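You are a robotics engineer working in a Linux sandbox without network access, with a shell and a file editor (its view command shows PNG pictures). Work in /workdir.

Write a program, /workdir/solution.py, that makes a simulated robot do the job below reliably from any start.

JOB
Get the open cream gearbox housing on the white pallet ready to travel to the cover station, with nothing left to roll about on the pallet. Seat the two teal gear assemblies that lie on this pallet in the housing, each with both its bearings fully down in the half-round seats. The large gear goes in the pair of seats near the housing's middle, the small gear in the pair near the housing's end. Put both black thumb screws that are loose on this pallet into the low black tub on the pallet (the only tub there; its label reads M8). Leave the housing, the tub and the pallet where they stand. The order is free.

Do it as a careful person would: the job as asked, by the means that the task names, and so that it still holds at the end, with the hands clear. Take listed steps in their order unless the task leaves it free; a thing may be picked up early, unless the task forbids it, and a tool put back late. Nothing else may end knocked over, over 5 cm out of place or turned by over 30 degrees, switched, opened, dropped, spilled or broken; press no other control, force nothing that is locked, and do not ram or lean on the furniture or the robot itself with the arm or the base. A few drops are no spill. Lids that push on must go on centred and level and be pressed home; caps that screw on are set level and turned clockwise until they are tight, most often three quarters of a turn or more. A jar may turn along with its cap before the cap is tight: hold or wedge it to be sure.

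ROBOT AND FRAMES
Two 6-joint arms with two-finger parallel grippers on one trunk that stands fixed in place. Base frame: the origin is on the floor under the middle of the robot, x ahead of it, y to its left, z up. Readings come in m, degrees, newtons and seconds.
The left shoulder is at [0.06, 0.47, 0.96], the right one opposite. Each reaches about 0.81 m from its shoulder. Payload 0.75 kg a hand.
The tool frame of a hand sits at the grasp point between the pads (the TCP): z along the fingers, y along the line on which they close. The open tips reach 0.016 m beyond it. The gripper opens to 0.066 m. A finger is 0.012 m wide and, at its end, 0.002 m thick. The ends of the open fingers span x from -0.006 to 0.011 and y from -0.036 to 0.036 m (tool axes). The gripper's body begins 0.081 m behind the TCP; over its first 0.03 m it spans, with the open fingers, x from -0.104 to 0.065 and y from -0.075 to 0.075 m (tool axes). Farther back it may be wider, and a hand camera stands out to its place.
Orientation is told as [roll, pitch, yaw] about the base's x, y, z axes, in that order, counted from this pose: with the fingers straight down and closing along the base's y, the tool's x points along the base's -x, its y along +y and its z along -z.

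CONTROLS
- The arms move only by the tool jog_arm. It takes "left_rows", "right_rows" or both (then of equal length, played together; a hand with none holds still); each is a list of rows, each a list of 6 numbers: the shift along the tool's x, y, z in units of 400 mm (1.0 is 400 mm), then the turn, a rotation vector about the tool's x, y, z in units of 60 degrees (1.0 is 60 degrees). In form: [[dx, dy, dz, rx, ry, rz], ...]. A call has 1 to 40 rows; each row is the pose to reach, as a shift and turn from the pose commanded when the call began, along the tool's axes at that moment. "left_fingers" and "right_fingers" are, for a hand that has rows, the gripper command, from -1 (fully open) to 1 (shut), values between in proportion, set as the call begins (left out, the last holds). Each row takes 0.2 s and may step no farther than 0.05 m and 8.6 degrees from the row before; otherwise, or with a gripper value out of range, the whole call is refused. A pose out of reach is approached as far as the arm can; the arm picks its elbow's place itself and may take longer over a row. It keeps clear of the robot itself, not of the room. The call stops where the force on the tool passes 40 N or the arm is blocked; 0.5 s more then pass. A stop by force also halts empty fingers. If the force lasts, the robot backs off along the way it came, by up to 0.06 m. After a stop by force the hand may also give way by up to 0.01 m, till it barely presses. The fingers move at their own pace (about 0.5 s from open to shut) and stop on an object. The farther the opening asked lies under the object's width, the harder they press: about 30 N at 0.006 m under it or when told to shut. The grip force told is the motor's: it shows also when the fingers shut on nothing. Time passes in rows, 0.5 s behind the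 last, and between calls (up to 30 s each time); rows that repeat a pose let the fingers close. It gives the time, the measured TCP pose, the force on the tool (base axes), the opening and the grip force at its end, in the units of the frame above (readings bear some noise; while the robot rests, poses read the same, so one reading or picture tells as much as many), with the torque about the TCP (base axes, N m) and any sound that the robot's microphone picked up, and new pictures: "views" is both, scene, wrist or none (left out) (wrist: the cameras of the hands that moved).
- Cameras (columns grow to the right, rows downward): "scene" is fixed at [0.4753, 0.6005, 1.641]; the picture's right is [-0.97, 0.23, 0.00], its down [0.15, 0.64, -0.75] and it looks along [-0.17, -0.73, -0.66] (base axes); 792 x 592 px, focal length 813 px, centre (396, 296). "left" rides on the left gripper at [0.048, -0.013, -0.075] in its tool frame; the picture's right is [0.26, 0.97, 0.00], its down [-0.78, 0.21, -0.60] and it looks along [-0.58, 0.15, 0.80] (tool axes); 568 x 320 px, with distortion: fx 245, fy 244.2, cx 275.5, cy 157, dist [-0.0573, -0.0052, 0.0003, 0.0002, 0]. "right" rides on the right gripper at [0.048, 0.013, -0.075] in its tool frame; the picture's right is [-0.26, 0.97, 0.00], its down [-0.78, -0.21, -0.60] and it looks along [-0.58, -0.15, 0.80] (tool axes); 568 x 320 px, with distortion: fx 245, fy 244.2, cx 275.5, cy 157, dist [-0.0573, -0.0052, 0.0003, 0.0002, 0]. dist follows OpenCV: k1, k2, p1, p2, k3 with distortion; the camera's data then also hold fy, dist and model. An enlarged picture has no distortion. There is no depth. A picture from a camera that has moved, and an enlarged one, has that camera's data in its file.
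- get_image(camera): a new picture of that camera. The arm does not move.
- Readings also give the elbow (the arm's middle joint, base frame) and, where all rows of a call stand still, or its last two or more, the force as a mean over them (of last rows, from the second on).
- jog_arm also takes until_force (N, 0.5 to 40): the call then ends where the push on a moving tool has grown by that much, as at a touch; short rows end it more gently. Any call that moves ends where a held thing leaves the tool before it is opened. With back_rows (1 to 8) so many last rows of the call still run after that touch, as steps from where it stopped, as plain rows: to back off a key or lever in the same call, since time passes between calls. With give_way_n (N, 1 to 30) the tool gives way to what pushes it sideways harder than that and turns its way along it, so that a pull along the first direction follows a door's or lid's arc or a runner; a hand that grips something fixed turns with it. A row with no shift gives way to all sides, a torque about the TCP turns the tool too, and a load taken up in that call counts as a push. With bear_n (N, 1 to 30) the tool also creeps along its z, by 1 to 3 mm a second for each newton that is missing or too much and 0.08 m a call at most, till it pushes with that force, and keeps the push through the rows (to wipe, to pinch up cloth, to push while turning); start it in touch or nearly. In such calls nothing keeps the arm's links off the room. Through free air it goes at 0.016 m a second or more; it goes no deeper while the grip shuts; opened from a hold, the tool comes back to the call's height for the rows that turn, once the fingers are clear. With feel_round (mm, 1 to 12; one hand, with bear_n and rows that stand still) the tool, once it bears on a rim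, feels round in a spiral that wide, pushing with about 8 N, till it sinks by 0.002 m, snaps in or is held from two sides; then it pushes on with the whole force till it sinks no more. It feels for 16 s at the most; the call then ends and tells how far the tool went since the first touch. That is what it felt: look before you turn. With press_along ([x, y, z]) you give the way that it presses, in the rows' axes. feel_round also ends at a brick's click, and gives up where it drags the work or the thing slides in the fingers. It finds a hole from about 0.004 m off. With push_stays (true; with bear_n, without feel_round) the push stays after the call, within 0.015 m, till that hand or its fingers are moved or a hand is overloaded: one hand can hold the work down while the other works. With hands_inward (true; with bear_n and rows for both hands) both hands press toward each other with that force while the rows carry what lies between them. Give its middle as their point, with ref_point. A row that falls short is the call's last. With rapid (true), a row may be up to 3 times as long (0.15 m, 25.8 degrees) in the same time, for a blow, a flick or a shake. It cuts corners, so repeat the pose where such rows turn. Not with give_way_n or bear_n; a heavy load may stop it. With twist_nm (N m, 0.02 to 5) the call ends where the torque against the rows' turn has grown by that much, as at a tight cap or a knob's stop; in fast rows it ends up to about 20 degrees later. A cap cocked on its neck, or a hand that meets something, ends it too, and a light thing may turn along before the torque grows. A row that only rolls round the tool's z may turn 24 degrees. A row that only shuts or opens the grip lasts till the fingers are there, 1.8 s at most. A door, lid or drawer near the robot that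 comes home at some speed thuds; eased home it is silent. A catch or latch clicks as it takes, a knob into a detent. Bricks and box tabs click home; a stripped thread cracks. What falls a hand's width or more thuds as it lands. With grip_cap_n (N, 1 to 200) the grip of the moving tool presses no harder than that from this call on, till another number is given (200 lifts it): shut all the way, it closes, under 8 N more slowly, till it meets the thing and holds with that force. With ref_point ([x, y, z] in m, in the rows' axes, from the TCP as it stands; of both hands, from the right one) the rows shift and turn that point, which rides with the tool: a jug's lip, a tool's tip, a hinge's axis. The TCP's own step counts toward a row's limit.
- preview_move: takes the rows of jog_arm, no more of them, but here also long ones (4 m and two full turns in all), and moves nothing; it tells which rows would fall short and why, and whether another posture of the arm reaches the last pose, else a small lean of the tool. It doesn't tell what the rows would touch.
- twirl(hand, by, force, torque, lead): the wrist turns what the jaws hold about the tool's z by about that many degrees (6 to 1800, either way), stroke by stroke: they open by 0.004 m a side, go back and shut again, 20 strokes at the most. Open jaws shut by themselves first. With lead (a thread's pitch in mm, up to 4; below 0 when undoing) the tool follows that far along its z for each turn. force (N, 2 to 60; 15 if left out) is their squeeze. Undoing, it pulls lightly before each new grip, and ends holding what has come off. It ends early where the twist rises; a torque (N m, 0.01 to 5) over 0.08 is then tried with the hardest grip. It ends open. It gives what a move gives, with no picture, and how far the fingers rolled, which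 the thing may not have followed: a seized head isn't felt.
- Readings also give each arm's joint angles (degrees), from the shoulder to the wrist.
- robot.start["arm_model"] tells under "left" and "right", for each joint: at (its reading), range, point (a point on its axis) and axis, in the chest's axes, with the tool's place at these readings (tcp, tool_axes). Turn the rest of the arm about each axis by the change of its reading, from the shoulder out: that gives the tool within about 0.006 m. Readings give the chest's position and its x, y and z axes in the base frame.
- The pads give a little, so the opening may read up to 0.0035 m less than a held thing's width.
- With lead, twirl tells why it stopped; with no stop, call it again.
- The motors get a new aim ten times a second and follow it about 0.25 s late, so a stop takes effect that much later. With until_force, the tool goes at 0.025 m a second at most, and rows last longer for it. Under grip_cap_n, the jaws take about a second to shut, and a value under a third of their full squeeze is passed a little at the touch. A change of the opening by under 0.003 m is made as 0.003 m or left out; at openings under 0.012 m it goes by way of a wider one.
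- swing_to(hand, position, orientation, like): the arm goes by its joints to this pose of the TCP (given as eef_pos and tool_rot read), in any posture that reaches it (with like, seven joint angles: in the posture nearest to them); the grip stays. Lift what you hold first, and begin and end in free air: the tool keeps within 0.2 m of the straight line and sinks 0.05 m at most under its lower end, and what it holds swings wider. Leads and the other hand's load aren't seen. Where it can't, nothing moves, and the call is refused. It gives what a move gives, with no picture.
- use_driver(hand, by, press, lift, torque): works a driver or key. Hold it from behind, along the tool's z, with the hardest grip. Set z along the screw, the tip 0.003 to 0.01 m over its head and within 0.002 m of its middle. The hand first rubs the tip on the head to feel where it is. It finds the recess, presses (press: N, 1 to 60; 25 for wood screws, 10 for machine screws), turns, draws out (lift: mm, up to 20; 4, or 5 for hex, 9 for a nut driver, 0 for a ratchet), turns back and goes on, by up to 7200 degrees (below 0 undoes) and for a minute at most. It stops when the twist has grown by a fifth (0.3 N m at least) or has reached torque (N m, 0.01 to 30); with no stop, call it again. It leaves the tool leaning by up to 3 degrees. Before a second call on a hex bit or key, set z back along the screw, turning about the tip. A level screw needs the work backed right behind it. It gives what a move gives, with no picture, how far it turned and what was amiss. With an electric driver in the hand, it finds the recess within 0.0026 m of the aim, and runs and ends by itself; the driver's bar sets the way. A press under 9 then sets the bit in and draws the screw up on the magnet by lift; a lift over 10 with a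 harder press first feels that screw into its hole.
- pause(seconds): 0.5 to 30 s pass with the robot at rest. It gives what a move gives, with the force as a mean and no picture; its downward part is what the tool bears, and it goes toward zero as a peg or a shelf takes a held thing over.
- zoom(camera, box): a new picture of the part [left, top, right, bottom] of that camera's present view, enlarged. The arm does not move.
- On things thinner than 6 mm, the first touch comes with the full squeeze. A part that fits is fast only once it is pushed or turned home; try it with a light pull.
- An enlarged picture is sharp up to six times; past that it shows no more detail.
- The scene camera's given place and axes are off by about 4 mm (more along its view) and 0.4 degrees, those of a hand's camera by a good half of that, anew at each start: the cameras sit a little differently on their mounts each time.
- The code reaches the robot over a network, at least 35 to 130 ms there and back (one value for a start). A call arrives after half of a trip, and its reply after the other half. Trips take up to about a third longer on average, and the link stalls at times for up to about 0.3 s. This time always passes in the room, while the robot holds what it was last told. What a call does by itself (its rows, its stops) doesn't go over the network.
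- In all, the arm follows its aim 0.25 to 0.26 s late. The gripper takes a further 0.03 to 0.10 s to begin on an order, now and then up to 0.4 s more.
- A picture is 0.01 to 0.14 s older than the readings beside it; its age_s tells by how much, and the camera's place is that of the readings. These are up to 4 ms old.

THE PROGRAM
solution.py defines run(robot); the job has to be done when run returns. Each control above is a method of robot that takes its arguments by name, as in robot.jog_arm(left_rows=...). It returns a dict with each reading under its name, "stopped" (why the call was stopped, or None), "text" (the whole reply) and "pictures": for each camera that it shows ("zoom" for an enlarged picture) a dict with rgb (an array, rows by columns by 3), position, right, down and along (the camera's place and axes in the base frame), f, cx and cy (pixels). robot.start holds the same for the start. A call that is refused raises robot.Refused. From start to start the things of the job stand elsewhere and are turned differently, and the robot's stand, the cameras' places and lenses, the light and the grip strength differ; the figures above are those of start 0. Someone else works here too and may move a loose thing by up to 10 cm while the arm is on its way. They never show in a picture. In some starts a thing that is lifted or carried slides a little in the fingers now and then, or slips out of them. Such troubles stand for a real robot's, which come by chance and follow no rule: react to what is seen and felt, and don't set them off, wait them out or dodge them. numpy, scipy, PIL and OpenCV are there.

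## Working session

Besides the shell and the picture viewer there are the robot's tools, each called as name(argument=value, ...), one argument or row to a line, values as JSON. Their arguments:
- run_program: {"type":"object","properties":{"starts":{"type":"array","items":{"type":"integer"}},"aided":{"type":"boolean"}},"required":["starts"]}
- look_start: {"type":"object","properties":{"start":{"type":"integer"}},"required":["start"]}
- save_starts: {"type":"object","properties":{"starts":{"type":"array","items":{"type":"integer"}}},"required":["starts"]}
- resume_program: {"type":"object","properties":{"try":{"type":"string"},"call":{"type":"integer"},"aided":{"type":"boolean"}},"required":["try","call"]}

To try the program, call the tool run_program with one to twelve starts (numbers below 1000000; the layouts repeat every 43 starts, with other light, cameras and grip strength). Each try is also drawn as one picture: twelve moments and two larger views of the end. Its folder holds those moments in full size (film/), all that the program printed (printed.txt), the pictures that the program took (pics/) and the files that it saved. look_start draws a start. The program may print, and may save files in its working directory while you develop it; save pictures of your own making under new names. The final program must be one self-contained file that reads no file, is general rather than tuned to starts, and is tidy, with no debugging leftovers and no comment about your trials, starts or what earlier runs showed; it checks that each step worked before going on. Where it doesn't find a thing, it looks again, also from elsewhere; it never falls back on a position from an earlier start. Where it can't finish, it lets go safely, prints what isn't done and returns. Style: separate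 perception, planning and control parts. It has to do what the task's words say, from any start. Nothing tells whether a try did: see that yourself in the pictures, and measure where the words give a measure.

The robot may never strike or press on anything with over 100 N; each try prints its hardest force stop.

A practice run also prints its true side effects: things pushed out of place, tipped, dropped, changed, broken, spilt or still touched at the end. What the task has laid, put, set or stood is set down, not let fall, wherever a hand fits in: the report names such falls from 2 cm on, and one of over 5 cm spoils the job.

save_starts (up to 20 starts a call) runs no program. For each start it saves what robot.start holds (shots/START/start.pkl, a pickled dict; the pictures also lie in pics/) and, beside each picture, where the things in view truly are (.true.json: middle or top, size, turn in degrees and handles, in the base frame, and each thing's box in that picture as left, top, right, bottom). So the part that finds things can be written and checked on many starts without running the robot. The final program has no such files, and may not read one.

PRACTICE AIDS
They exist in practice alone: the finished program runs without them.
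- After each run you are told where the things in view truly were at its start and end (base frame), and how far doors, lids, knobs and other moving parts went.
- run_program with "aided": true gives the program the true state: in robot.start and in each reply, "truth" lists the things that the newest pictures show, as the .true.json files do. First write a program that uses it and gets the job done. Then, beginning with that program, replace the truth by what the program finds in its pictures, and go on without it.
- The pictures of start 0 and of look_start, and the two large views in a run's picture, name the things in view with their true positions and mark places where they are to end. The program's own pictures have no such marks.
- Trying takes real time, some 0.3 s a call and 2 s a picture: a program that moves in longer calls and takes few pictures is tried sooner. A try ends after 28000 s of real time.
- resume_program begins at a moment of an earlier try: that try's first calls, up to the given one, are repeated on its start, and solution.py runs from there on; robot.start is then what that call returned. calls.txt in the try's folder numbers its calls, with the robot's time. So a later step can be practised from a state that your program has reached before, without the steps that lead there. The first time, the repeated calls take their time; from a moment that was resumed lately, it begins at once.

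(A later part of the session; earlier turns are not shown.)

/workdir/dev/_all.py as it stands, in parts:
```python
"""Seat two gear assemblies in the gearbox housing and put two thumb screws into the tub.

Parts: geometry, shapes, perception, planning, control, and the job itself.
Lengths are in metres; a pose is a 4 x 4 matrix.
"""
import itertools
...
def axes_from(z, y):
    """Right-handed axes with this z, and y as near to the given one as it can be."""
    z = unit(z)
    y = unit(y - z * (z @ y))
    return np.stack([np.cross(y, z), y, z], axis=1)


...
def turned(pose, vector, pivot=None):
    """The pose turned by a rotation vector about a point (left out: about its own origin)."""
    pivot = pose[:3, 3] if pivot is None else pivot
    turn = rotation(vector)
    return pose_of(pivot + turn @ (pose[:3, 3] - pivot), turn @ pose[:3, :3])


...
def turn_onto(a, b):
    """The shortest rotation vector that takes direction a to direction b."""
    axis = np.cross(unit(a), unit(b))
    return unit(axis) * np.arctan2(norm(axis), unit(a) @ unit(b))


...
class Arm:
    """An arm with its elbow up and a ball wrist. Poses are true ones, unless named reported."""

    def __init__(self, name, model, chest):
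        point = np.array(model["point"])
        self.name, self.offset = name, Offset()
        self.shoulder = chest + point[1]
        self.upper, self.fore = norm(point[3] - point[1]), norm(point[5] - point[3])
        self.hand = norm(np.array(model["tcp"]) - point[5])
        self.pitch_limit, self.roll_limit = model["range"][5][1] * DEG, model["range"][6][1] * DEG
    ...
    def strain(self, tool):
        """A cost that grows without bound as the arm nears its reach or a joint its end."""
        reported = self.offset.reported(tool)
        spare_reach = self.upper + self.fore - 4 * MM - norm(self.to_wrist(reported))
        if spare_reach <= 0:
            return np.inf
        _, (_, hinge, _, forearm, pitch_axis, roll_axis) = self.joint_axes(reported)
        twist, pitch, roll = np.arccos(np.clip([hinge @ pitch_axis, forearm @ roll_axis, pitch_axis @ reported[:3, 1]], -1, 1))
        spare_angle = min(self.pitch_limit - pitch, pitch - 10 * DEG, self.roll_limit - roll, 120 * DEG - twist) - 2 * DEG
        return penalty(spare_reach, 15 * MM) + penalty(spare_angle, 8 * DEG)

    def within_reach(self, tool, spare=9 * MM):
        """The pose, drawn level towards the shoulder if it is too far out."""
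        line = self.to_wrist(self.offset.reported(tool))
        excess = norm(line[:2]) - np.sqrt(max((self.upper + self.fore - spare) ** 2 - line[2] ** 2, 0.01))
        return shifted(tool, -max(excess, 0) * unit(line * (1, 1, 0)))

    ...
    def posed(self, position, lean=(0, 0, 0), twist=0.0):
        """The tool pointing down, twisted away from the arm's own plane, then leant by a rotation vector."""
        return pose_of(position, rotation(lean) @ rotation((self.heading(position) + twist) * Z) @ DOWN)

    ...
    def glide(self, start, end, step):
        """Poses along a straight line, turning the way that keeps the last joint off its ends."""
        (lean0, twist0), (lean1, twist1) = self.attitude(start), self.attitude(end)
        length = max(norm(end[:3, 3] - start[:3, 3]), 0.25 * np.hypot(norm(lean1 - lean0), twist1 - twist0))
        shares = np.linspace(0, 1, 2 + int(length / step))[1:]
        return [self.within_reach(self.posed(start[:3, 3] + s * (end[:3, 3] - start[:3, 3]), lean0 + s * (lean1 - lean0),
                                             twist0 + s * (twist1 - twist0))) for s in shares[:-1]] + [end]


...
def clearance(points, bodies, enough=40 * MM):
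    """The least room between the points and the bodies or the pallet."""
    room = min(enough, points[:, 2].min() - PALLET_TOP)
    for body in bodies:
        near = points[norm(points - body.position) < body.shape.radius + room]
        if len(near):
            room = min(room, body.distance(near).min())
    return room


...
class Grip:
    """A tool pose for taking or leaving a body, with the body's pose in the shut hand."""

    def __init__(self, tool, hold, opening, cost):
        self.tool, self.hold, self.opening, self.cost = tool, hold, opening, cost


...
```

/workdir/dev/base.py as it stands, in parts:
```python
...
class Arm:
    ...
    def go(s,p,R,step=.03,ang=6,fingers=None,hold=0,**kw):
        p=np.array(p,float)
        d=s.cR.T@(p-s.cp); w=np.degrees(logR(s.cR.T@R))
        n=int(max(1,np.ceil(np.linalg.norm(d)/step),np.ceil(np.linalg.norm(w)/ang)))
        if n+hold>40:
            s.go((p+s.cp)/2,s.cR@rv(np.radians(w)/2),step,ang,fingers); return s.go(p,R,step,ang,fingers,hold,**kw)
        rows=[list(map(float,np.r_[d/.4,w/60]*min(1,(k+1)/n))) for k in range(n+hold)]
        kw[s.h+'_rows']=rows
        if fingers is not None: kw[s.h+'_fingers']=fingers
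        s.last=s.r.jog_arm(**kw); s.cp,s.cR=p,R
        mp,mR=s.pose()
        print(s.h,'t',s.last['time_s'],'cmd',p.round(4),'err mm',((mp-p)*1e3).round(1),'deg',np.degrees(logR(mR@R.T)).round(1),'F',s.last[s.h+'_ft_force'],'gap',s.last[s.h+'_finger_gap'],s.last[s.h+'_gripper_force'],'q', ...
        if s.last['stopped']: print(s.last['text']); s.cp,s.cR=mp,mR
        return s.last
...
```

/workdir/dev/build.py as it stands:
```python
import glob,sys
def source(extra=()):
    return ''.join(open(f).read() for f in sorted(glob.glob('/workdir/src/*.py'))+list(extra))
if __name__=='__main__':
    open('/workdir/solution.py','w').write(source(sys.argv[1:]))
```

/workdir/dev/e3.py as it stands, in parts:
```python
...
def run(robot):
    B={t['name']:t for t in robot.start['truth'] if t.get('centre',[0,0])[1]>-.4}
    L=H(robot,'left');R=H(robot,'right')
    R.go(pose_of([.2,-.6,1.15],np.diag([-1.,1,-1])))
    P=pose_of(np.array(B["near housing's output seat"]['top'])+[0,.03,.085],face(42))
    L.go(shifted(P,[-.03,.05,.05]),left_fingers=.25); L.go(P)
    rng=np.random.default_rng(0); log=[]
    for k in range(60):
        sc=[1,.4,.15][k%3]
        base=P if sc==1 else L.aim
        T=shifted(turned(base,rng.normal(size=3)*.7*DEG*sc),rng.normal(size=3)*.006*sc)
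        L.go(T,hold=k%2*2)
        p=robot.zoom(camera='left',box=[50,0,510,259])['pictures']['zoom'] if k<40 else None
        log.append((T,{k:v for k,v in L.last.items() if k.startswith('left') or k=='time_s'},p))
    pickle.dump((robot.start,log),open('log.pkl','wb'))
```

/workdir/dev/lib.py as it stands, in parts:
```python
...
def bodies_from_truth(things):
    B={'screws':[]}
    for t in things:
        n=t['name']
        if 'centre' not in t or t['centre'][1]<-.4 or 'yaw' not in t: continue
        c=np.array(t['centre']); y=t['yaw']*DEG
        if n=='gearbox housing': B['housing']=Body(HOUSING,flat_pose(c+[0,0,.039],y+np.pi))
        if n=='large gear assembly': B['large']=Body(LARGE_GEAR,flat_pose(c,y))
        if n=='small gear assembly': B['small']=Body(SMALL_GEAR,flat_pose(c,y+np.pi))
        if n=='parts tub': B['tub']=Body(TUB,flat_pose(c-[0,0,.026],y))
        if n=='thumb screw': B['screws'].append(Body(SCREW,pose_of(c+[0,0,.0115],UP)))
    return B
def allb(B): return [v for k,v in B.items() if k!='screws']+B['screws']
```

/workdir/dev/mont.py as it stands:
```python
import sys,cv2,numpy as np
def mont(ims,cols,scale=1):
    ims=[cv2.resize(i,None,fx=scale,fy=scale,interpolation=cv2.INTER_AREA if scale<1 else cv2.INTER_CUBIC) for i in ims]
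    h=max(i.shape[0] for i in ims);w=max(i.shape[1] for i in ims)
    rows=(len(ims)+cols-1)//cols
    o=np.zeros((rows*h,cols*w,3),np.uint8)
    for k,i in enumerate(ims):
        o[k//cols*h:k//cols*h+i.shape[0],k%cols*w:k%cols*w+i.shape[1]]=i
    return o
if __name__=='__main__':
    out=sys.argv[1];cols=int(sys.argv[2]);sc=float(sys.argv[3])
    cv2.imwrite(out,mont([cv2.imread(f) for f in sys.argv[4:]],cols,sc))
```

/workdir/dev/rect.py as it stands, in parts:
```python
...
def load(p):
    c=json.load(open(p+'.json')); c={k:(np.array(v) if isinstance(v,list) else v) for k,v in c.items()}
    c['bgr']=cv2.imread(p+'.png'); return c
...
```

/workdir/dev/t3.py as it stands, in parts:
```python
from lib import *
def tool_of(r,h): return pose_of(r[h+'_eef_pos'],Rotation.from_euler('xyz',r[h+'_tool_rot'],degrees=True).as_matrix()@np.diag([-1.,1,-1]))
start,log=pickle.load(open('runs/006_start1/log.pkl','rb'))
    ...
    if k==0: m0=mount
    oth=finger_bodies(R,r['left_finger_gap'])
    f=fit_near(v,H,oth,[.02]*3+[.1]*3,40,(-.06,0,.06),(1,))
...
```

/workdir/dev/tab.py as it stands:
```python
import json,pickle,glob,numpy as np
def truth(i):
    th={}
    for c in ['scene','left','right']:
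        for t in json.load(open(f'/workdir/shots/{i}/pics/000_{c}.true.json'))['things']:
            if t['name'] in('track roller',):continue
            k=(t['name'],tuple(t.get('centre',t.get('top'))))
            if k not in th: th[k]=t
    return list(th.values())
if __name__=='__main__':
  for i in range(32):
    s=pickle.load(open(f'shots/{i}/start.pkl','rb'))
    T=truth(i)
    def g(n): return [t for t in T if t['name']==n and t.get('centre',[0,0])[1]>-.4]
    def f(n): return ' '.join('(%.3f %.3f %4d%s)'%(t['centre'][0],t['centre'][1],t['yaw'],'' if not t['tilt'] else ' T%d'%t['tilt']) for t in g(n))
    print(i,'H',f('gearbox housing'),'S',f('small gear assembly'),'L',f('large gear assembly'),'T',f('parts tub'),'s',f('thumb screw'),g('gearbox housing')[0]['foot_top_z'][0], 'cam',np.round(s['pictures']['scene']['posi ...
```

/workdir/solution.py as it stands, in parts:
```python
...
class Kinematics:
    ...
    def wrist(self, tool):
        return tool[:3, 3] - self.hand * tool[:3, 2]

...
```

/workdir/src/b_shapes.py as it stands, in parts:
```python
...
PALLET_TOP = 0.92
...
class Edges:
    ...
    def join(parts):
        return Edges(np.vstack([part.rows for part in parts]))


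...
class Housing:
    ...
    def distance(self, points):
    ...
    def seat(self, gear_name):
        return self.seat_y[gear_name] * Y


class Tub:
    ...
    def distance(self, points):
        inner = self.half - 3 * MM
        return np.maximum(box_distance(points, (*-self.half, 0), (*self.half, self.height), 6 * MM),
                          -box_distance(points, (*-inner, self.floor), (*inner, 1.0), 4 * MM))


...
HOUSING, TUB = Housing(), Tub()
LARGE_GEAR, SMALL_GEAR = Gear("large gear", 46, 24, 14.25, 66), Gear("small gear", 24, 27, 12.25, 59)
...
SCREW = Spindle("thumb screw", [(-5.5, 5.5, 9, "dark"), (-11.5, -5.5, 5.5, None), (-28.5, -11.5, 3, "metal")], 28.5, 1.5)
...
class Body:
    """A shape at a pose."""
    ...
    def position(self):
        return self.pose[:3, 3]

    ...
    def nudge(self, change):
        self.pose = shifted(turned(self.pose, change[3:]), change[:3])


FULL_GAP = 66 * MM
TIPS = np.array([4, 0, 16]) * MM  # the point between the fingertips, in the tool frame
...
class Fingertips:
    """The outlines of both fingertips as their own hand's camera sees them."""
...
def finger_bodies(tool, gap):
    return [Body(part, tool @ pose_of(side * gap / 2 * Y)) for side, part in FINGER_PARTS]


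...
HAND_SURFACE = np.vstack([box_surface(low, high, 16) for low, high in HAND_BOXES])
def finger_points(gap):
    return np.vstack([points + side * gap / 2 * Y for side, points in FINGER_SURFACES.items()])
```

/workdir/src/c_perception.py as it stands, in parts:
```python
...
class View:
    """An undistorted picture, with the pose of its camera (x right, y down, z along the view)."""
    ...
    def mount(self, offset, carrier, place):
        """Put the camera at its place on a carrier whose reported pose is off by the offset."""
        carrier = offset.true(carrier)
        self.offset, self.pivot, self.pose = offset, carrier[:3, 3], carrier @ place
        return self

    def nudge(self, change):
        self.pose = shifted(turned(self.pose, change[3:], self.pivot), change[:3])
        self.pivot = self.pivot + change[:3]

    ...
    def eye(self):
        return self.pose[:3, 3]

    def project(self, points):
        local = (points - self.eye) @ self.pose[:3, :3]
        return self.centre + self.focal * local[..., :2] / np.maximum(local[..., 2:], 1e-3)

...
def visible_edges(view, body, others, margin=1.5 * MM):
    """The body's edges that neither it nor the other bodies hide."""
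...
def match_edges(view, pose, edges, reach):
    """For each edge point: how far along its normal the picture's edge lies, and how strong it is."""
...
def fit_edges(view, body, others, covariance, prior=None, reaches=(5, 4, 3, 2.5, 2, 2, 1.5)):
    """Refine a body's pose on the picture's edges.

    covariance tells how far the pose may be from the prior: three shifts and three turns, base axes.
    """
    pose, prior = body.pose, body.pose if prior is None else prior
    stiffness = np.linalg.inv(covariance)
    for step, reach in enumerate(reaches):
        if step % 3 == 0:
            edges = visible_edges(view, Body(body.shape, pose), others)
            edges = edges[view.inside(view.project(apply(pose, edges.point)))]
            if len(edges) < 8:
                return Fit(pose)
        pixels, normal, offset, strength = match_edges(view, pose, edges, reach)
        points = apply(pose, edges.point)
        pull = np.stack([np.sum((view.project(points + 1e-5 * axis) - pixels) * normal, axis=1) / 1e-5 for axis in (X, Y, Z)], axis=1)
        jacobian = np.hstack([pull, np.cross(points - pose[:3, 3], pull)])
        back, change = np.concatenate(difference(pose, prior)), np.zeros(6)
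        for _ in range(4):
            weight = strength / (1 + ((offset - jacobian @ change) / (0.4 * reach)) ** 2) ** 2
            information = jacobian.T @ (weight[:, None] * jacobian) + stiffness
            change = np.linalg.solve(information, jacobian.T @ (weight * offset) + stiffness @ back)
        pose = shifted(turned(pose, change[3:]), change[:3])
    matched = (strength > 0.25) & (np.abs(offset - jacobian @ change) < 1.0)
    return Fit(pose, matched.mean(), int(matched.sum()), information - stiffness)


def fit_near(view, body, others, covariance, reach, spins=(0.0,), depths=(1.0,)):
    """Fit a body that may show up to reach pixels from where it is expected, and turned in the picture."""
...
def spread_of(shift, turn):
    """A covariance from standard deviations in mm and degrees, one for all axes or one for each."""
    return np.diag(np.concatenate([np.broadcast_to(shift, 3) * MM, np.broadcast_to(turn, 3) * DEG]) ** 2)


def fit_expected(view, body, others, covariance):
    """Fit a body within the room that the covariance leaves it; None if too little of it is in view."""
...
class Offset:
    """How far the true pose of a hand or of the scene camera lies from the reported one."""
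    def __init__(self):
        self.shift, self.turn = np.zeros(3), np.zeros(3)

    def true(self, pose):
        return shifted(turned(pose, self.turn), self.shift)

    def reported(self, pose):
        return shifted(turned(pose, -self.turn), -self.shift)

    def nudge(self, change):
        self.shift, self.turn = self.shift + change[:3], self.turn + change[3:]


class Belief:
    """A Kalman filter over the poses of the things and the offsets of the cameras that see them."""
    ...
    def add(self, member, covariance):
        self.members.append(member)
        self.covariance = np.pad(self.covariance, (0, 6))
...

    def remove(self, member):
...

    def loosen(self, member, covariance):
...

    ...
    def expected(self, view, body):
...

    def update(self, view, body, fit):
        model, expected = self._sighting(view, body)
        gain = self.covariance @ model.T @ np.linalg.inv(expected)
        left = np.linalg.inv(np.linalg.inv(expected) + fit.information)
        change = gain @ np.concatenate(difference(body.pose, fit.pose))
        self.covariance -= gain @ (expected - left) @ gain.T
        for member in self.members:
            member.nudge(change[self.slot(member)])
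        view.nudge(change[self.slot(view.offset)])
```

```bash
cd /workdir && cat > src/a_geometry.py <<'EOF'
"""Seat two gear assemblies in the gearbox housing and put two thumb screws into the tub.

Parts: geometry, shapes, perception, planning, control, and the job itself.
Lengths are in metres; a pose is a 4 x 4 matrix.
"""
import itertools

import cv2
import numpy as np
from scipy.spatial import ConvexHull
from scipy.spatial.transform import Rotation

# ======================================================================================
# Geometry: these take single vectors and poses as well as stacks of them
# ======================================================================================

MM = 0.001
DEG = np.pi / 180
X, Y, Z = np.eye(3)


def norm(v):
    return np.linalg.norm(v, axis=-1)


def unit(v):
    return np.asarray(v, float) / np.maximum(norm(v), 1e-12)[..., None]


def dot(a, b):
    return np.sum(a * b, axis=-1)


def times(amounts, vectors):
    return np.asarray(amounts)[..., None] * vectors


def grid(*choices):
    """All combinations of the choices, as one array for each."""
    return [values.ravel() for values in np.meshgrid(*choices, indexing="ij")]


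def rotation(vector):
    return Rotation.from_rotvec(np.array(vector, float)).as_matrix()


def rotate(matrix, vector):
    return (matrix @ np.asarray(vector)[..., None])[..., 0]


def pose_of(position=(0, 0, 0), axes=np.eye(3)):
    pose = np.zeros(np.broadcast_shapes(np.shape(position)[:-1], axes.shape[:-2]) + (4, 4))
    pose[..., :3, :3], pose[..., :3, 3], pose[..., 3, 3] = axes, position, 1
    return pose


def flat_pose(position, yaw):
    return pose_of(position, rotation(times(yaw, Z)))


def yaw_of(pose):
    return np.arctan2(pose[..., 1, 0], pose[..., 0, 0])


def axes_from(z, y):
    """Right-handed axes with this z, and y as near to the given one as it can be."""
    z = unit(z)
    y = unit(y - times(dot(z, y), z))
    return np.stack(np.broadcast_arrays(np.cross(y, z), y, z), axis=-1)


def inverse(pose):
    back = np.swapaxes(pose[..., :3, :3], -1, -2)
    return pose_of(-rotate(back, pose[..., :3, 3]), back)


def apply(pose, points):
    """Many points under one pose, or one point under many poses."""
    return np.asarray(points) @ np.swapaxes(pose[..., :3, :3], -1, -2) + pose[..., :3, 3]


def shifted(pose, shift):
    return pose_of(pose[..., :3, 3] + shift, pose[..., :3, :3])


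def turned(pose, vector, pivot=None):
    """The pose turned by a rotation vector about a point (left out: about its own origin)."""
    pivot = pose[..., :3, 3] if pivot is None else pivot
    turn = rotation(vector)
    return pose_of(pivot + rotate(turn, pose[..., :3, 3] - pivot), turn @ pose[..., :3, :3])


def difference(start, end):
    """Shift and rotation vector, six numbers, that take one pose to another."""
    return np.append(end[:3, 3] - start[:3, 3], Rotation.from_matrix(end[:3, :3] @ start[:3, :3].T).as_rotvec())


def changed(pose, change, pivot=None):
    return shifted(turned(pose, change[3:], pivot), change[:3])


def turn_onto(a, b):
    """The shortest rotation vector that takes direction a to direction b."""
    axis = np.cross(unit(a), unit(b))
    return times(np.arctan2(norm(axis), dot(unit(a), unit(b))), unit(axis))
EOF
python - <<'EOF'
s=open('/workdir/src/c_perception.py').read()
s=s.replace('np.concatenate(difference(pose, prior))','difference(pose, prior)').replace('np.concatenate(difference(body.pose, fit.pose))','difference(body.pose, fit.pose)')
s=s.replace('pose = shifted(turned(pose, change[3:]), change[:3])','pose = changed(pose, change)')
s=s.replace('self.pose = shifted(turned(self.pose, change[3:], self.pivot), change[:3])','self.pose = changed(self.pose, change, self.pivot)')
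s=s.replace('''        self.shift, self.turn = np.zeros(3), np.zeros(3)

    def true(self, pose):
        return shifted(turned(pose, self.turn), self.shift)

    def reported(self, pose):
        return shifted(turned(pose, -self.turn), -self.shift)

    def nudge(self, change):
        self.shift, self.turn = self.shift + change[:3], self.turn + change[3:]
''','''        self.change = np.zeros(6)

    def true(self, pose):
        return changed(pose, self.change)

    def reported(self, pose):
        return changed(pose, -self.change)

    def nudge(self, change):
        self.change = self.change + change
''')
open('/workdir/src/c_perception.py','w').write(s)
s=open('/workdir/src/b_shapes.py').read()
s=s.replace('self.pose = shifted(turned(self.pose, change[3:]), change[:3])','self.pose = changed(self.pose, change)')
open('/workdir/src/b_shapes.py','w').write(s)
EOF
cat > src/d_planning.py <<'EOF'


# ======================================================================================
# Planning
# ======================================================================================

DOWN = np.diag([-1.0, 1.0, -1.0])  # the tool's axes with the fingers straight down
CAMERA = np.array([48, 0, -75]) * MM  # about where a hand's camera sits in the tool frame


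def penalty(spare, scale):
    """A cost that is 1 where what is to spare equals the scale, and endless where nothing is."""
    return np.where(spare > 0, (scale / np.maximum(spare, 1e-9)) ** 2, np.inf)


class Arm:
    """An arm with its elbow up and a ball wrist. Poses are true ones, unless named reported."""

    def __init__(self, name, model, chest):
        point = np.array(model["point"])
        self.name, self.offset = name, Offset()
        self.shoulder = chest + point[1]
        self.upper, self.fore = norm(point[3] - point[1]), norm(point[5] - point[3])
        self.hand = norm(np.array(model["tcp"]) - point[5])
        self.pitch_limit, self.roll_limit = model["range"][5][1] * DEG, model["range"][6][1] * DEG

    def to_wrist(self, reported):
        return reported[..., :3, 3] - self.hand * reported[..., :3, 2] - self.shoulder

    def links(self, reported):
        """The upper arm and the forearm as vectors, and the axes of the elbow and of the wrist's pitch."""
        line = self.to_wrist(reported)
        length, line = np.minimum(norm(line), self.upper + self.fore - 2 * MM), unit(line)
        hinge = unit(np.cross(Z, line))
        along = (self.upper ** 2 + length ** 2 - self.fore ** 2) / (2 * length)
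        upper = times(along, line) + times(np.sqrt(np.maximum(self.upper ** 2 - along ** 2, 0)), np.cross(line, hinge))
        fore = times(length, line) - upper
        return upper, fore, hinge, unit(np.cross(fore, reported[..., :3, 2]))

    def jacobian(self, reported):
        upper, fore, hinge, pitch_axis = self.links(reported)
        hand = self.hand * reported[:3, 2]
        axes = np.array([Z, hinge, hinge, unit(fore), pitch_axis, unit(hand)])
        levers = np.array([upper + fore + hand] * 2 + [fore + hand] + [hand] * 3)
        return np.hstack([np.cross(axes, levers), axes]).T

    def strain(self, tool):
        """A cost that grows without bound as the arm nears its reach or a joint its end."""
        reported = self.offset.reported(tool)
        _, fore, hinge, pitch_axis = self.links(reported)
        twist, pitch, roll = np.arccos(np.clip([dot(hinge, pitch_axis), dot(unit(fore), reported[..., :3, 2]),
                                                dot(pitch_axis, reported[..., :3, 1])], -1, 1))
        spare_angle = np.minimum.reduce([self.pitch_limit - pitch, pitch - 10 * DEG, self.roll_limit - roll, 120 * DEG - twist])
        spare_reach = self.upper + self.fore - norm(self.to_wrist(reported))
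        return penalty(spare_reach - 4 * MM, 15 * MM) + penalty(spare_angle - 2 * DEG, 8 * DEG)

    def within_reach(self, tool, spare=9 * MM):
        """The pose, drawn level towards the shoulder if it is too far out."""
        line = self.to_wrist(self.offset.reported(tool))
        level = line * (1, 1, 0)
        limit = np.sqrt(np.maximum((self.upper + self.fore - spare) ** 2 - line[..., 2] ** 2, 0.01))
        return shifted(tool, -times(np.maximum(norm(level) - limit, 0), unit(level)))

    def heading(self, position):
        return np.arctan2(position[..., 1] - self.shoulder[1], position[..., 0] - self.shoulder[0])

    def posed(self, position, lean=(0, 0, 0), twist=0.0):
        """The tool pointing down, twisted away from the arm's own plane, then leant by a rotation vector."""
        return pose_of(position, rotation(lean) @ rotation(times(self.heading(position) + twist, Z)) @ DOWN)

    def attitude(self, tool):
        """The position, the lean and the twist of a pose, as posed takes them."""
        lean = turn_onto(-Z, tool[:3, 2])
        twist = yaw_of(rotation(-self.heading(tool[:3, 3]) * Z) @ rotation(-lean) @ tool[:3, :3] @ DOWN)
        return np.concatenate([tool[:3, 3], lean, [twist]])

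    def glide(self, start, end, step):
        """Poses along a straight line, turning the way that keeps the last joint off its ends."""
        first, last = self.attitude(start), self.attitude(end)
        length = max(norm((last - first)[:3]), 0.25 * norm((last - first)[3:]))
        path = np.linspace(first, last, 2 + int(length / step))[1:]
        return list(self.within_reach(self.posed(path[:, :3], path[:, 3:6], path[:, 6]))[:-1]) + [end]


def clearance(points, bodies, enough=40 * MM):
    """The least room between the points and the bodies or the pallet."""
    room = min(enough, points[:, 2].min() - PALLET_TOP)
    for body in bodies:
        near = points[norm(points - body.position) < body.shape.radius + room]
        if len(near) and room > 0:
            room = min(room, body.distance(near).min())
    return room


def hand_points(gap):
    return np.vstack([finger_points(gap), HAND_SURFACE])


def backed(tool, distance):
    return shifted(tool, -distance * tool[:3, 2])


def raised(pose, height):
    return shifted(pose, max(height - pose[2, 3], 0) * Z)


def plan_route(arm, start, goal, points, obstacles, margin=25 * MM):
    """Corners of the lowest path up, across and down on which the points, given in the tool frame, stay clear."""
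    ends = [(end[:3, 3], clearance(apply(end, points), obstacles)) for end in (start, goal)]
    best, most = None, -np.inf
    for height in np.arange(min(start[2, 3], goal[2, 3]), PALLET_TOP + 0.26, 15 * MM):
        corners = [arm.within_reach(raised(end, height)) if end[2, 3] < height else end for end in (start, goal)] + [goal]
        spare = np.inf
        for pose in itertools.chain(*(arm.glide(a, b, 12 * MM) for a, b in zip([start] + corners, corners))):
            wanted = min([margin] + [room + 0.15 * norm(pose[:3, 3] - position) - 2 * MM for position, room in ends])
            spare = min(spare, clearance(apply(pose, points), obstacles) - wanted)
            if spare <= most:
                break
        else:
            best, most = corners, spare
            if spare >= 0:
                break
    return best


class Grip:
    """A tool pose for taking or leaving a body, with the body's pose in the shut hand."""

    def __init__(self, tool, hold, opening, cost):
        self.tool, self.hold, self.opening, self.cost = tool, hold, opening, cost


def best_grip(arm, tools, holds, openings, costs, obstacles, headroom=0.0, load=None):
    """The cheapest of these grips, counting the arm's strain, the camera's slant and the room left."""
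    strain = arm.strain(tools)
    if headroom:
        strain = np.maximum(strain, 0.5 * arm.strain(shifted(tools, headroom * Z)))
    costs = costs + strain + 2 * (1 + rotate(tools[:, :3, :3], unit(TIPS - CAMERA))[:, 2])
    holds, openings = np.broadcast_to(holds, tools.shape), np.broadcast_to(openings, costs.shape)
    points = {opening: hand_points(opening) for opening in set(openings)}
    best, least = None, 60.0
    for index in np.argsort(costs):
        if costs[index] >= least:
            break
        tool, room = tools[index], np.inf
        checks = [(0, finger_points(openings[index]))] + [(back, points[openings[index]]) for back in (0, 20 * MM, 45 * MM)]
        for back, some in checks + ([] if load is None else [(0, load)]):
            room = min(room, clearance(apply(backed(tool, back), some), obstacles) + (5 * MM if some is load else back / 10))
            cost = costs[index] + penalty(room, 7 * MM)
            if cost >= least:
                break
        else:
            best, least = Grip(tool, holds[index], openings[index], cost), cost
    return best


def turning_cost(tools, present):
    """A cost for turning the hand away from the way it points now."""
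    if present is None:
        return 0.0
    return 10 * (3 - np.einsum("nij,ij->n", tools[:, :3, :3], present[:3, :3]))


def plan_gear_grip(arm, gear, obstacles, present=None):
    """A grip on the two faces of the wheel, with the hand leant about the shaft.

    A swivelled hand reaches farther; the gear then turns on the spot as the fingers shut.
    """
    side, lean, follow, swivel = grid((1, -1), np.arange(-66, 67, 3) * DEG, (0.3, 0.65, 1.0), np.arange(-32, 33, 4) * DEG)
    shape, shaft = gear.shape, gear.pose[:3, 0]
    up = unit(Z - shaft[2] * shaft)
    axes = axes_from(rotation(times(lean, shaft)) @ -up, times(side, shaft))
    lever = rotation(times(follow * lean, shaft)) @ up * min(shape.hub_radius + 9 * MM, shape.wheel_radius - 7.5 * MM)
    square = pose_of(gear.position + lever - axes @ TIPS, axes)
    tools = turned(square, times(swivel, Z), gear.position + lever)
    costs = (swivel / (12 * DEG)) ** 2 + 0.5 * (norm(lever[:, :2]) / (15 * MM)) ** 2 + 0.3 * (1 - follow) ** 2
    openings = np.where(np.abs(swivel) > 2 * DEG, FULL_GAP, 52 * MM)
    return best_grip(arm, tools, inverse(square) @ gear.pose, openings, costs + turning_cost(tools, present), obstacles)


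def plan_gear_rest(arm, shape, hold, place, obstacles, present=None):
    """A tool pose that brings a held gear to a place, either end first and rolled about its shaft."""
    end, roll = grid((0, np.pi), np.arange(0, 360, 3) * DEG)
    tools = place @ pose_of(axes=rotation(times(end, Z)) @ rotation(times(roll, X))) @ inverse(hold)
    tools = tools[tools[:, 2, 2] < -0.35]
    costs = 0.5 * (norm((apply(tools, TIPS) - place[:3, 3])[:, :2]) / (15 * MM)) ** 2 + turning_cost(tools, present)
    return best_grip(arm, tools, hold, shape.wheel_width + 12 * MM, costs, obstacles, headroom=28 * MM)


def plan_screw_grip(arm, screw, obstacles, present=None):
    """A grip across the knob, with the line between the fingers level."""
    axis = screw.pose[:3, 0]
    headings = np.arange(0, 360, 10) * DEG if abs(axis[2]) > 0.8 else np.arctan2(axis[0], -axis[1]) + np.array([0, np.pi])
    heading, lean, openings = grid(headings, np.arange(-65, 66, 5) * DEG, (46 * MM, 34 * MM))
    closing = rotation(times(heading, Z)) @ X
    axes = axes_from(rotation(times(lean, closing)) @ -Z, closing)
    tips = screw.position + 6 * MM * axes[:, :, 2]
    tips[:, 2] = np.maximum(tips[:, 2], PALLET_TOP + (3 + 5 * np.abs(np.sin(lean))) * MM)
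    tools = pose_of(tips - axes @ TIPS, axes)
    costs = 0.3 * lean ** 2 + 0.6 * (openings < 40 * MM) + turning_cost(tools, present)
    return best_grip(arm, tools, inverse(tools) @ screw.pose, openings, costs, obstacles)


def plan_screw_rest(arm, hold, spots, floor, obstacles, present=None):
    """A tool pose that brings a held screw as low over one of the spots as the hand has room for."""
    way, lean, flip, spot, lift = grid(np.arange(-45, 46, 15) * DEG, np.arange(0, 67, 6) * DEG, (1, -1),
                                       range(len(spots)), np.arange(2, 35, 6) * MM)
    closing = rotation(times(arm.heading(spots.mean(axis=0)) + way, Z)) @ Y
    axes = axes_from(rotation(times(-lean, closing)) @ -Z, times(flip, closing))
    screw = apply(hold, SCREW.surface)
    lowest = (axes[:, 2] @ np.vstack([screw[::3], TIPS + 5 * MM * X, TIPS - 5 * MM * X]).T).min(axis=1)
    tools = pose_of((spots[spot] - axes @ hold[:3, 3]) * (1, 1, 0) + times(floor + lift - lowest, Z), axes)
    fall = apply(tools, apply(hold, -8 * MM * X))[:, 2] - floor - 8 * MM
    costs = (fall / (18 * MM)) ** 2 + penalty(44 * MM - fall, 4 * MM) + 0.2 * lean ** 2 + turning_cost(tools, present)
    return best_grip(arm, tools, hold, 28 * MM, costs, obstacles, load=screw)


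def tub_spots(tub):
    x, y = grid(np.arange(-45, 46, 15) * MM, np.arange(-26, 27, 13) * MM)
    return apply(tub.pose, np.stack([x, y, 0 * x], axis=1))


def seat_pose(housing, gear_shape):
    return housing.pose @ pose_of(HOUSING.seat(gear_shape.name))
EOF
cat > dev/t5.py <<'EOF'
from lib import *
from tab import truth
def arms_of(i):
    st=pickle.load(open(f'/workdir/shots/{i}/start.pkl','rb'))
    return [Arm(h,st['arm_model'][h],np.array(st['chest position'])) for h in('left','right')]
def desc(a,g):
    if g is None: return '   --   '
    t=a.attitude(g.tool); return '%5.1f l%2d t%4d r%2d z%2d'%(g.cost,norm(t[3:6])/DEG,t[6]/DEG,1000*(.606-norm(a.to_wrist(g.tool))),1000*((g.tool@g.hold)[2,3]-.92))
if __name__=='__main__':
  for i in map(int,sys.argv[1:]):
    B=bodies_from_truth(truth(i)); A=arms_of(i); t0=time.time()
    for s in B['screws']:
        obs=[b for b in allb(B) if b is not s]; out=[]
        for a in A:
            p=plan_screw_grip(a,s,obs)
            q=p and plan_screw_rest(a,p.hold,tub_spots(B['tub']),.923,obs)
            out.append(desc(a,p)+' -> '+desc(a,q))
        print(i,'screw',' | '.join(out),'%.1fs'%(time.time()-t0))
EOF
python dev/t5.py 0 2 3 10 15 19 25 26 30
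```

```text
0 screw   0.2 l20 t-127 r128 z28 ->   7.6 l48 t   0 r16 z46 |   0.2 l25 t 133 r71 z28 ->   2.4 l41 t-151 r29 z32 1.6s
0 screw   0.4 l34 t-141 r58 z28 ->   8.1 l48 t   0 r16 z44 |   0.2 l20 t 111 r151 z28 ->   2.4 l41 t-151 r29 z31 3.1s
2 screw   0.2 l25 t-134 r117 z28 ->    --    |   0.9 l45 t 152 r35 z28 ->   7.4 l54 t-163 r20 z57 0.6s
2 screw   1.0 l45 t-157 r25 z28 ->    --    |   0.2 l20 t 125 r145 z28 ->   7.9 l54 t-163 r21 z53 1.2s
3 screw   0.2 l20 t-117 r132 z28 ->    --    |   0.4 l35 t 156 r49 z28 ->   7.4 l53 t-148 r17 z56 1.1s
3 screw   0.3 l29 t-147 r52 z28 ->    --    |   0.2 l20 t 125 r119 z28 ->   7.1 l48 t-162 r21 z54 2.3s
10 screw   0.2 l20 t-116 r155 z28 ->  11.8 l59 t-168 r18 z58 |   0.5 l40 t 154 r58 z28 ->   2.1 l24 t   0 r30 z26 1.1s
10 screw   0.3 l30 t-124 r61 z28 ->  12.0 l53 t 166 r12 z55 |   0.2 l20 t 119 r117 z28 ->   2.3 l36 t-150 r44 z38 2.2s
15 screw   0.2 l20 t-128 r219 z28 ->   6.2 l48 t 163 r19 z49 |   3.7 l59 t -17 r18 z28 ->  10.1 l59 t   0 r22 z57 1.0s
15 screw   0.9 l45 t-113 r40 z28 ->   6.4 l53 t 164 r19 z51 |   0.2 l25 t-143 r88 z28 ->  14.8 l59 t 165 r19 z59 2.1s
19 screw   0.2 l20 t-108 r171 z28 ->  55.6 l59 t 164 r19 z58 |   0.6 l45 t 152 r45 z28 ->   1.8 l24 t -14 r28 z23 0.9s
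19 screw    --    ->    --    |   0.2 l20 t-131 r170 z28 ->   1.9 l36 t-148 r58 z33 1.6s
25 screw   0.2 l20 t-107 r173 z28 ->  16.0 l53 t 164 r23 z60 |   3.2 l59 t -15 r30 z28 ->   4.4 l41 t   1 r22 z39 1.2s
25 screw    --    ->    --    |   0.2 l20 t-134 r127 z28 ->   3.7 l42 t-164 r27 z44 1.9s
26 screw   0.2 l20 t 135 r229 z28 ->   2.5 l36 t 164 r26 z33 |    --    ->    --    1.0s
26 screw   0.2 l20 t-123 r92 z28 ->   2.6 l36 t 164 r26 z32 |   0.3 l29 t 128 r52 z28 ->    --    2.2s
30 screw   0.7 l45 t-147 r248 z28 ->  38.7 l53 t 150 r10 z57 |    --    ->    --    0.4s
30 screw   5.5 l65 t  51 r20 z28 ->  14.7 l66 t -15 r11 z57 |   0.2 l20 t-125 r134 z28 ->   2.2 l36 t 163 r41 z33 1.3s
```

```bash
cd /workdir && cat > src/e_control.py <<'EOF'


# ======================================================================================
# Control
# ======================================================================================

class Hand:
    """Moves one arm by its readings, and keeps what its fingers hold."""
    # Friction lets each joint rest this far either side of its aim; a move first takes that up.
    SLACK = np.array([0.2, 0.85, 0.55, 0.3, 0.35, 0.3]) * DEG
    PICTURE_BOX = [50, 0, 510, 259]

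    def __init__(self, robot, name):
        self.robot, self.name = robot, name
        self.arm = Arm(name, robot.start["arm_model"][name], np.array(robot.start["chest position"]))
        self.readings = robot.start
        self.play = np.zeros(6)
        self.mount_shifts = []
        self.load = None  # the held body, its pose being in the tool frame

    @property
    def reported(self):
        angles = self.readings[self.name + "_tool_rot"]
        return pose_of(self.readings[self.name + "_eef_pos"], Rotation.from_euler("xyz", angles, degrees=True).as_matrix() @ DOWN)

    @property
    def tool(self):
        return self.arm.offset.true(self.reported)

    @property
    def gap(self):
        return self.readings[self.name + "_finger_gap"]

    def view(self):
        """A picture from the hand's camera, placed where the fingertips show that camera to sit."""
        self.readings = self.robot.zoom(camera=self.name, box=self.PICTURE_BOX)
        view = View(self.readings["pictures"]["zoom"])
        place = inverse(self.reported) @ view.pose
        if self.load is None and len(self.mount_shifts) < 7:
            fit = fit_near(view, Body(Fingertips(self.gap), self.reported), [], spread_of(3, 0.25), 14)
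            if fit.share > 0.75:
                self.mount_shifts.append(apply(inverse(fit.pose), view.eye) - place[:3, 3])
        if self.mount_shifts:
            place = shifted(place, np.median(self.mount_shifts, axis=0))
        return view.mount(self.arm.offset, self.reported, place)

    def _jog(self, rows, opening):
        order = {self.name + "_rows": rows}
        if opening is not None:
            order[self.name + "_fingers"] = float(np.clip(1 - 2 * opening / FULL_GAP, -1, 1))
        self.readings = self.robot.jog_arm(**order)
        return not self.readings["stopped"]

    def set_fingers(self, opening):
        self._jog([[0.0] * 6], opening)

    def follow(self, poses, opening=None):
        """Pass through poses that lie close together; False if the arm was stopped."""
        return all(self._follow(poses[first:first + 22], opening) for first in range(0, len(poses), 22))

    def _follow(self, poses, opening):
        start = previous = self.reported
        origin = changed(start, self.arm.jacobian(start) @ self.play)
        play, travel, steps = self.play, np.zeros(6), [np.zeros(6)]
        for pose in map(self.arm.offset.reported, poses):
            jacobian = self.arm.jacobian(pose)
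            turns = np.linalg.solve(jacobian, difference(previous, pose))
            play, travel = np.clip(play + 8 * turns, -self.SLACK, self.SLACK), travel + turns
            aim, previous = changed(pose, jacobian @ play), pose
            step = difference(origin, aim)
            stride = max(norm((step - steps[-1])[:3]) / 0.045, norm((step - steps[-1])[3:]) / (7.5 * DEG))
            steps += list(np.linspace(steps[-1], step, 2 + int(stride))[1:])
        rows = (np.reshape(steps[1:41], (-1, 2, 3)) @ origin[:3, :3] / [[0.4], [60 * DEG]]).reshape(-1, 6)
        arrived = self._jog(rows.tolist(), opening)
        short = np.linalg.solve(jacobian, difference(self.reported, previous))
        dragged = (np.abs(play) == self.SLACK) & ((travel - short) * np.sign(play) > 0.25 * DEG)
        stuck = (np.abs(play) == self.SLACK) & ((travel - short) * np.sign(play) < 0.35 * np.abs(travel))
        self.play = np.where(dragged, play, np.clip(play + short, -self.SLACK, self.SLACK) * np.where(stuck, 0.75, 1)) * arrived
        return arrived

    def go(self, corners, step=20 * MM, opening=None):
        starts = [self.tool] + corners
        return self.follow([pose for a, b in zip(starts, corners) for pose in self.arm.glide(a, b, step)], opening)

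    def settle(self, goal, tolerance, tries=5):
        """Correct until the fingertips are within the tolerance, one for each base axis, of their goal."""
        for attempt in range(tries + 1):
            miss = np.abs(apply(goal, TIPS) - apply(self.tool, TIPS)) / tolerance
            if miss.max() < 1 and norm(difference(self.tool, goal)[3:]) < 1.5 * DEG:
                return True
            if attempt == tries or not self.go([goal], 8 * MM):
                return False
EOF
cat > dev/e4.py <<'EOF'


import pickle, time
LOG=[]
def P(*a):
    with open('log.txt','a') as f: print(*a,file=f)
np.set_printoptions(precision=1,suppress=True,linewidth=200)
UP=rotation(-90*DEG*Y)
def bodies_from_truth(things):
    B={'screws':[]}
    for t in things:
        n=t['name']
        if 'centre' not in t or t['centre'][1]<-.4 or 'yaw' not in t: continue
        c=np.array(t['centre']); y=t['yaw']*DEG
        if n=='gearbox housing': B['housing']=Body(HOUSING,flat_pose(c+[0,0,.039],y+np.pi))
        if n=='large gear assembly': B['large']=Body(LARGE_GEAR,flat_pose(c,y))
        if n=='small gear assembly': B['small']=Body(SMALL_GEAR,flat_pose(c,y+np.pi))
        if n=='parts tub': B['tub']=Body(TUB,flat_pose(c-[0,0,.026],y))
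        if n=='thumb screw': B['screws'].append(Body(SCREW,pose_of(c+[0,0,.0115],UP)))
    return B
_f=Hand._follow
def f2(self,poses,opening):
    a=self.reported; p0=self.play.copy(); r=_f(self,poses,opening)
    LOG.append((self.name,a,self.arm.offset.reported(poses[-1]),self.reported,p0,self.play.copy(),len(poses),self.load is not None))
    P('  move',len(poses),'miss',difference(self.tool,poses[-1])*([1000]*3+[1/DEG]*3),'F',np.array(self.readings[self.name+'_ft_force']),'gap %.1f'%(self.gap*1000),self.readings['stopped'] or '')
    return r
Hand._follow=f2
class W:
    def __init__(s,robot):
        s.robot=robot; s.belief=Belief(); s.hands=[Hand(robot,h) for h in('left','right')]; s.n=0
        for h in s.hands: s.belief.add(h.arm.offset,spread_of(8,2.5)); h.looked=h.reported
        B=bodies_from_truth(robot.start['truth']); s.B=B
        s.things=[v for k,v in B.items() if k!='screws']+B['screws']
        for b in s.things: s.belief.add(b,spread_of((1,1,.5) if b.shape is HOUSING else (3,3,.5),(.3,.3,1.5)))
    def others(s,b): return [o for o in s.things if o is not b]
    def look(s,h,tag=''):
        v=h.view(); mv=difference(h.looked,h.reported); h.looked=h.reported
        far=norm(mv[:3])+.15*norm(mv[3:])
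        s.belief.loosen(h.arm.offset,spread_of(min(.3+40*far,7),min(.1+8*far,2)))
        seen=[]; im=cv2.resize(v.rgb[...,::-1],None,fx=1.5,fy=1.5); msg=''
        def dr(b,oth):
            e=visible_edges(v,b,oth)
            if len(e):
                px,n,off,st=match_edges(v,b.pose,e,2)
                for p,o,t in zip(px,off,st):
                    if abs(p).max()<5000: cv2.circle(im,tuple(int(x) for x in ((p+.5)*1.5-.5)*16),16,(0,200,0) if t>.25 and abs(o)<1 else (0,0,255),-1,cv2.LINE_AA,4)
        if h.load:
            fing=finger_bodies(h.tool,h.gap)
            f=fit_expected(v,Body(h.load.shape,h.tool@h.load.pose),fing,spread_of(3,4))
            if f:
                msg+=' load %.2f/%d %s'%(f.share,f.count,difference(h.tool@h.load.pose,f.pose)*([1000]*3+[1/DEG]*3))
                if f.share>.45: h.load.pose=inverse(h.tool)@f.pose
                dr(Body(h.load.shape,f.pose),fing)
        for b in s.things:
            oth=finger_bodies(h.tool,h.gap)+s.others(b)+([Body(h.load.shape,h.tool@h.load.pose)] if h.load else [])
            f=fit_expected(v,b,oth,s.belief.expected(v,b))
            if f is None: continue
            msg+=' | %s %.2f/%d %s'%(b.shape.name[:5],f.share,f.count,difference(b.pose,f.pose)[:3]*1000)
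            dr(Body(b.shape,f.pose),oth)
            if f.share>.55 and f.count>20: s.belief.update(v,b,f); seen.append(b)
        P('look',s.n,tag,msg,'\n     off',h.arm.offset.change*([1000]*3+[1/DEG]*3))
        cv2.putText(im,'%d %s'%(s.n,tag),(4,18),0,.6,(0,255,255),2); cv2.imwrite('v%02d.jpg'%s.n,im); s.n+=1
        return seen
    def travel(s,h,goal,opening=None):
        pts=hand_points(opening or h.gap)
        if h.load: pts=np.vstack([pts,apply(h.load.pose,h.load.shape.surface)])
        goal=h.arm.within_reach(goal)
        c=plan_route(h.arm,h.tool,goal,pts,s.things); P('route',[round(x[2,3],3) for x in c])
        h.go(c,opening=opening)
    def park(s,h): s.travel(h,h.arm.posed(h.arm.shoulder+[.16,np.sign(h.arm.shoulder[1])*.12,.17]))
    def take(s,h,b,plan):
        g=plan(h.arm,b,s.others(b)); P('grip',g.cost,h.arm.attitude(g.tool)[3:]/DEG)
        s.travel(h,backed(g.tool,.075),g.opening)
        for back in(.03,0):
            s.look(h,'take '+b.shape.name); g=plan(h.arm,b,s.others(b),h.tool)
            h.go([backed(g.tool,back+.008)],10*MM,g.opening)
        h.settle(g.tool,np.array([1.5,1.5,2])*MM); s.look(h,'at grip')
        h.set_fingers(0); P('gap',h.gap,h.readings[h.name+'_gripper_force'])
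        s.things.remove(b); s.belief.remove(b); h.load=Body(b.shape,inverse(h.tool)@b.pose if b.shape is SCREW else inverse(h.tool)@g.tool@g.hold)
        s.look(h,'shut')
        h.go([h.arm.within_reach(shifted(h.tool,.025*Z))],6*MM); s.belief.loosen(h.arm.offset,spread_of(4,1)); s.look(h,'lifted')
    def seat(s,h):
        H=s.B['housing']; sh=h.load.shape
        def plan(p=None): return plan_gear_rest(h.arm,sh,h.load.pose,seat_pose(H,sh),s.things,p)
        def rel():
            G=inverse(seat_pose(H,sh))@h.tool@h.load.pose; P('   bearings',(apply(G,[[-.044,0,0],[.044,0,0]])*1000).ravel())
        g=plan(); P('rest',g.cost,h.arm.attitude(g.tool)[3:]/DEG)
        s.travel(h,shifted(g.tool,(sh.wheel_radius+.025)*Z)); s.look(h,'hover'); rel()
        g=plan(h.tool); h.go([h.arm.within_reach(shifted(g.tool,.036*Z))],8*MM); s.look(h,'near'); rel()
        g=plan(h.tool)
        for z in(28,19,10,0):
            h.settle(shifted(g.tool,z*MM*Z),np.array([.8,1.5,3])*MM,4 if z else 1); rel()
        h.go([shifted(g.tool,-3*MM*Z)]); s.look(h,'down'); rel()
        b=Body(sh,h.tool@h.load.pose); h.set_fingers(g.opening); h.load=None
        s.things.append(b); s.belief.add(b,spread_of(2,2)); s.belief.loosen(h.arm.offset,spread_of(3,1))
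        h.go([backed(h.tool,.06)],8*MM); s.look(h,'left')
        P('   final',(apply(inverse(seat_pose(H,sh))@b.pose,[[-.044,0,0],[.044,0,0]])*1000).ravel())
    def drop(s,h):
        T=s.B['tub']
        def plan(p=None): return plan_screw_rest(h.arm,h.load.pose,tub_spots(T),.923,s.things,p)
        g=plan(); P('drop',g.cost,h.arm.attitude(g.tool)[3:]/DEG,(g.tool@g.hold)[:3,3]*1000)
        s.travel(h,shifted(g.tool,.06*Z)); s.look(h,'over tub'); g=plan(h.tool)
        h.go([h.arm.within_reach(shifted(g.tool,.012*Z))],8*MM); h.settle(g.tool,np.array([3,3,2])*MM,3); s.look(h,'in tub')
        h.set_fingers(g.opening); h.load=None
        h.go([backed(h.tool,.05)],8*MM); s.look(h,'dropped')
def run(robot):
    w=W(robot); L,R=w.hands
    try:
        w.park(R); w.park(L)
        v=View(robot.start['pictures']['scene'])
        px=v.project(np.array([[x,y,z] for x in(.25,.8) for y in(-.25,.38) for z in(.92,1.0)]))
        lo=np.maximum(px.min(0),0); hi=np.minimum(px.max(0),[792,592])
        robot.zoom(camera='scene',box=[int(x) for x in(*lo,*hi)])
        for b in list(w.B['screws']):
            c=[]
            for h in w.hands:
                p=plan_screw_grip(h.arm,b,w.others(b)); q=p and plan_screw_rest(h.arm,p.hold,tub_spots(w.B['tub']),.923,w.others(b))
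                c.append(p.cost+q.cost if q else 999)
            h=w.hands[int(np.argmin(c))]
            w.take(h,b,plan_screw_grip); w.drop(h); w.park(h)
        for n in sorted(('small','large'),key=lambda n:seat_pose(w.B['housing'],w.B[n].shape)[1,3]):
            w.take(L,w.B[n],plan_gear_grip); w.seat(L)
        w.park(L)
    finally: pickle.dump(LOG,open('moves.pkl','wb'))
EOF
python dev/build.py dev/e4.py && python -c "import solution"
```

```text
(no output)
```

run_program(
  starts=[4],
  aided=true,
)

```text
start 4: the program crashed; ended at 25 s after 8 calls; force stops 0; side effects: none; picture: runs/007_start4/film.png
truly, at the start (base frame, m): small gear assembly middle [0.423, 0.128, 0.944], turned 180.0 degrees; near housing's input seat top [0.395, -0.093, 0.974], turned 180.0 degrees; large gear assembly middle [0.573, 0.103, 0.966], turned 180.0 degrees; near housing's output seat top [0.395, -0.027, 0.974], turned 180.0 degrees; thumb screw middle [0.301, 0.019, 0.937], turned 160.0 degrees; parts tub middle [0.56, -0.101, 0.946], turned -4.0 degrees; thumb screw middle [0.292, -0.119, 0.937], turned -91.0 degrees; gearbox housing middle [0.395, -0.04, 0.959], turned 180.0 degrees; input shaft middle [0.427, 0.128, 0.944], turned to -0.0 degrees (shut 0.0, open 360.0); track roller middle [0.31, 0.154, 0.88], turned to 0.0 degrees (shut 0.0, open 360.0); track roller middle [0.31, -0.164, 0.88], turned to 0.0 degrees (shut 0.0, open 360.0); track roller middle [0.31, 0.2, 0.88], turned to 0.0 degrees (shut 0.0, open 360.0); track roller middle [0.31, -0.21, 0.88], turned to 0.0 degrees (shut 0.0, open 360.0); track roller middle [0.31, 0.245, 0.88], turned to 0.0 degrees (shut 0.0, open 360.0); track roller middle [0.31,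 -0.255, 0.88], turned to 0.0 degrees (shut 0.0, open 360.0); workpiece pallet middle [0.473, -0.007, 0.907], turned 180.0 degrees
truly, at the end (base frame, m): small gear assembly middle [0.423, 0.128, 0.944], turned 180.0 degrees; near housing's input seat top [0.395, -0.093, 0.974], turned 180.0 degrees; large gear assembly middle [0.573, 0.103, 0.966], turned 180.0 degrees; near housing's output seat top [0.395, -0.027, 0.974], turned 180.0 degrees; thumb screw middle [0.301, 0.019, 0.937], turned 160.0 degrees; parts tub middle [0.56, -0.101, 0.946], turned -4.0 degrees; thumb screw middle [0.292, -0.119, 0.937], turned -91.0 degrees; gearbox housing middle [0.395, -0.04, 0.959], turned 180.0 degrees; track roller middle [0.31, 0.154, 0.88], turned to 0.0 degrees (shut 0.0, open 360.0); input shaft middle [0.427, 0.128, 0.944], turned to -0.0 degrees (shut 0.0, open 360.0); track roller middle [0.31, 0.2, 0.88], turned to 0.0 degrees (shut 0.0, open 360.0); track roller middle [0.31, -0.164, 0.88], turned to 0.0 degrees (shut 0.0, open 360.0); workpiece pallet middle [0.473, -0.007, 0.907], turned 180.0 degrees; track roller middle [0.31, 0.245, 0.88], turned to 0.0 degrees (shut 0.0, open 360.0); track roller middle [0.31, -0.21, 0.88], turned to 0.0 degrees (shut 0.0, open 360.0); track roller middle [0.31, -0.255, 0.88], turned to 0.0 degrees (shut 0.0, open 360.0)
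truly, parts that move: input shaft turns from 0 (shut) to 360 (open) degrees: -0 at the start, -0 to -0 on the way, -0 at the end; track roller turns from 0 (shut) to 360 (open) degrees: 0 at the start, 0 to 0 on the way, 0 at the end; track roller turns from 0 (shut) to 360 (open) degrees: 0 at the start, 0 to 0 on the way, 0 at the end; track roller turns from 0 (shut) to 360 (open) degrees: 0 at the start, 0 to 0 on the way, 0 at the end; track roller turns from 0 (shut) to 360 (open) degrees: 0 at the start, 0 to 0 on the way, 0 at the end; track roller turns from 0 (shut) to 360 (open) degrees: 0 at the start, 0 to 0 on the way, 0 at the end; track roller turns from 0 (shut) to 360 (open) degrees: 0 at the start, 0 to 0 on the way, 0 at the end; track roller turns from 0 (shut) to 360 (open) degrees: 0 at the start, 0 to 0 on the way, 0 at the end
Traceback (most recent call last):
  File "solution.py", line 1134, in run
    w.take(h,b,plan_screw_grip); w.drop(h); w.park(h)
    ~~~~~~^^^^^^^^^^^^^^^^^^^^^
  File "solution.py", line 1089, in take
    s.look(h,'take '+b.shape.name); g=plan(h.arm,b,s.others(b),h.tool)
    ~~~~~~^^^^^^^^^^^^^^^^^^^^^^^^
  File "solution.py", line 1051, in look
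    v=h.view(); mv=difference(h.looked,h.reported); h.looked=h.reported
  File "solution.py", line 960, in view
    place = inverse(self.reported) @ view.pose
                    ^^^^^^^^^^^^^
  File "solution.py", line 945, in reported
    angles = self.readings[self.name + "_tool_rot"]
             ~~~~~~~~~~~~~^^^^^^^^^^^^^^^^^^^^^^^^^
KeyError: 'right_tool_rot'
```

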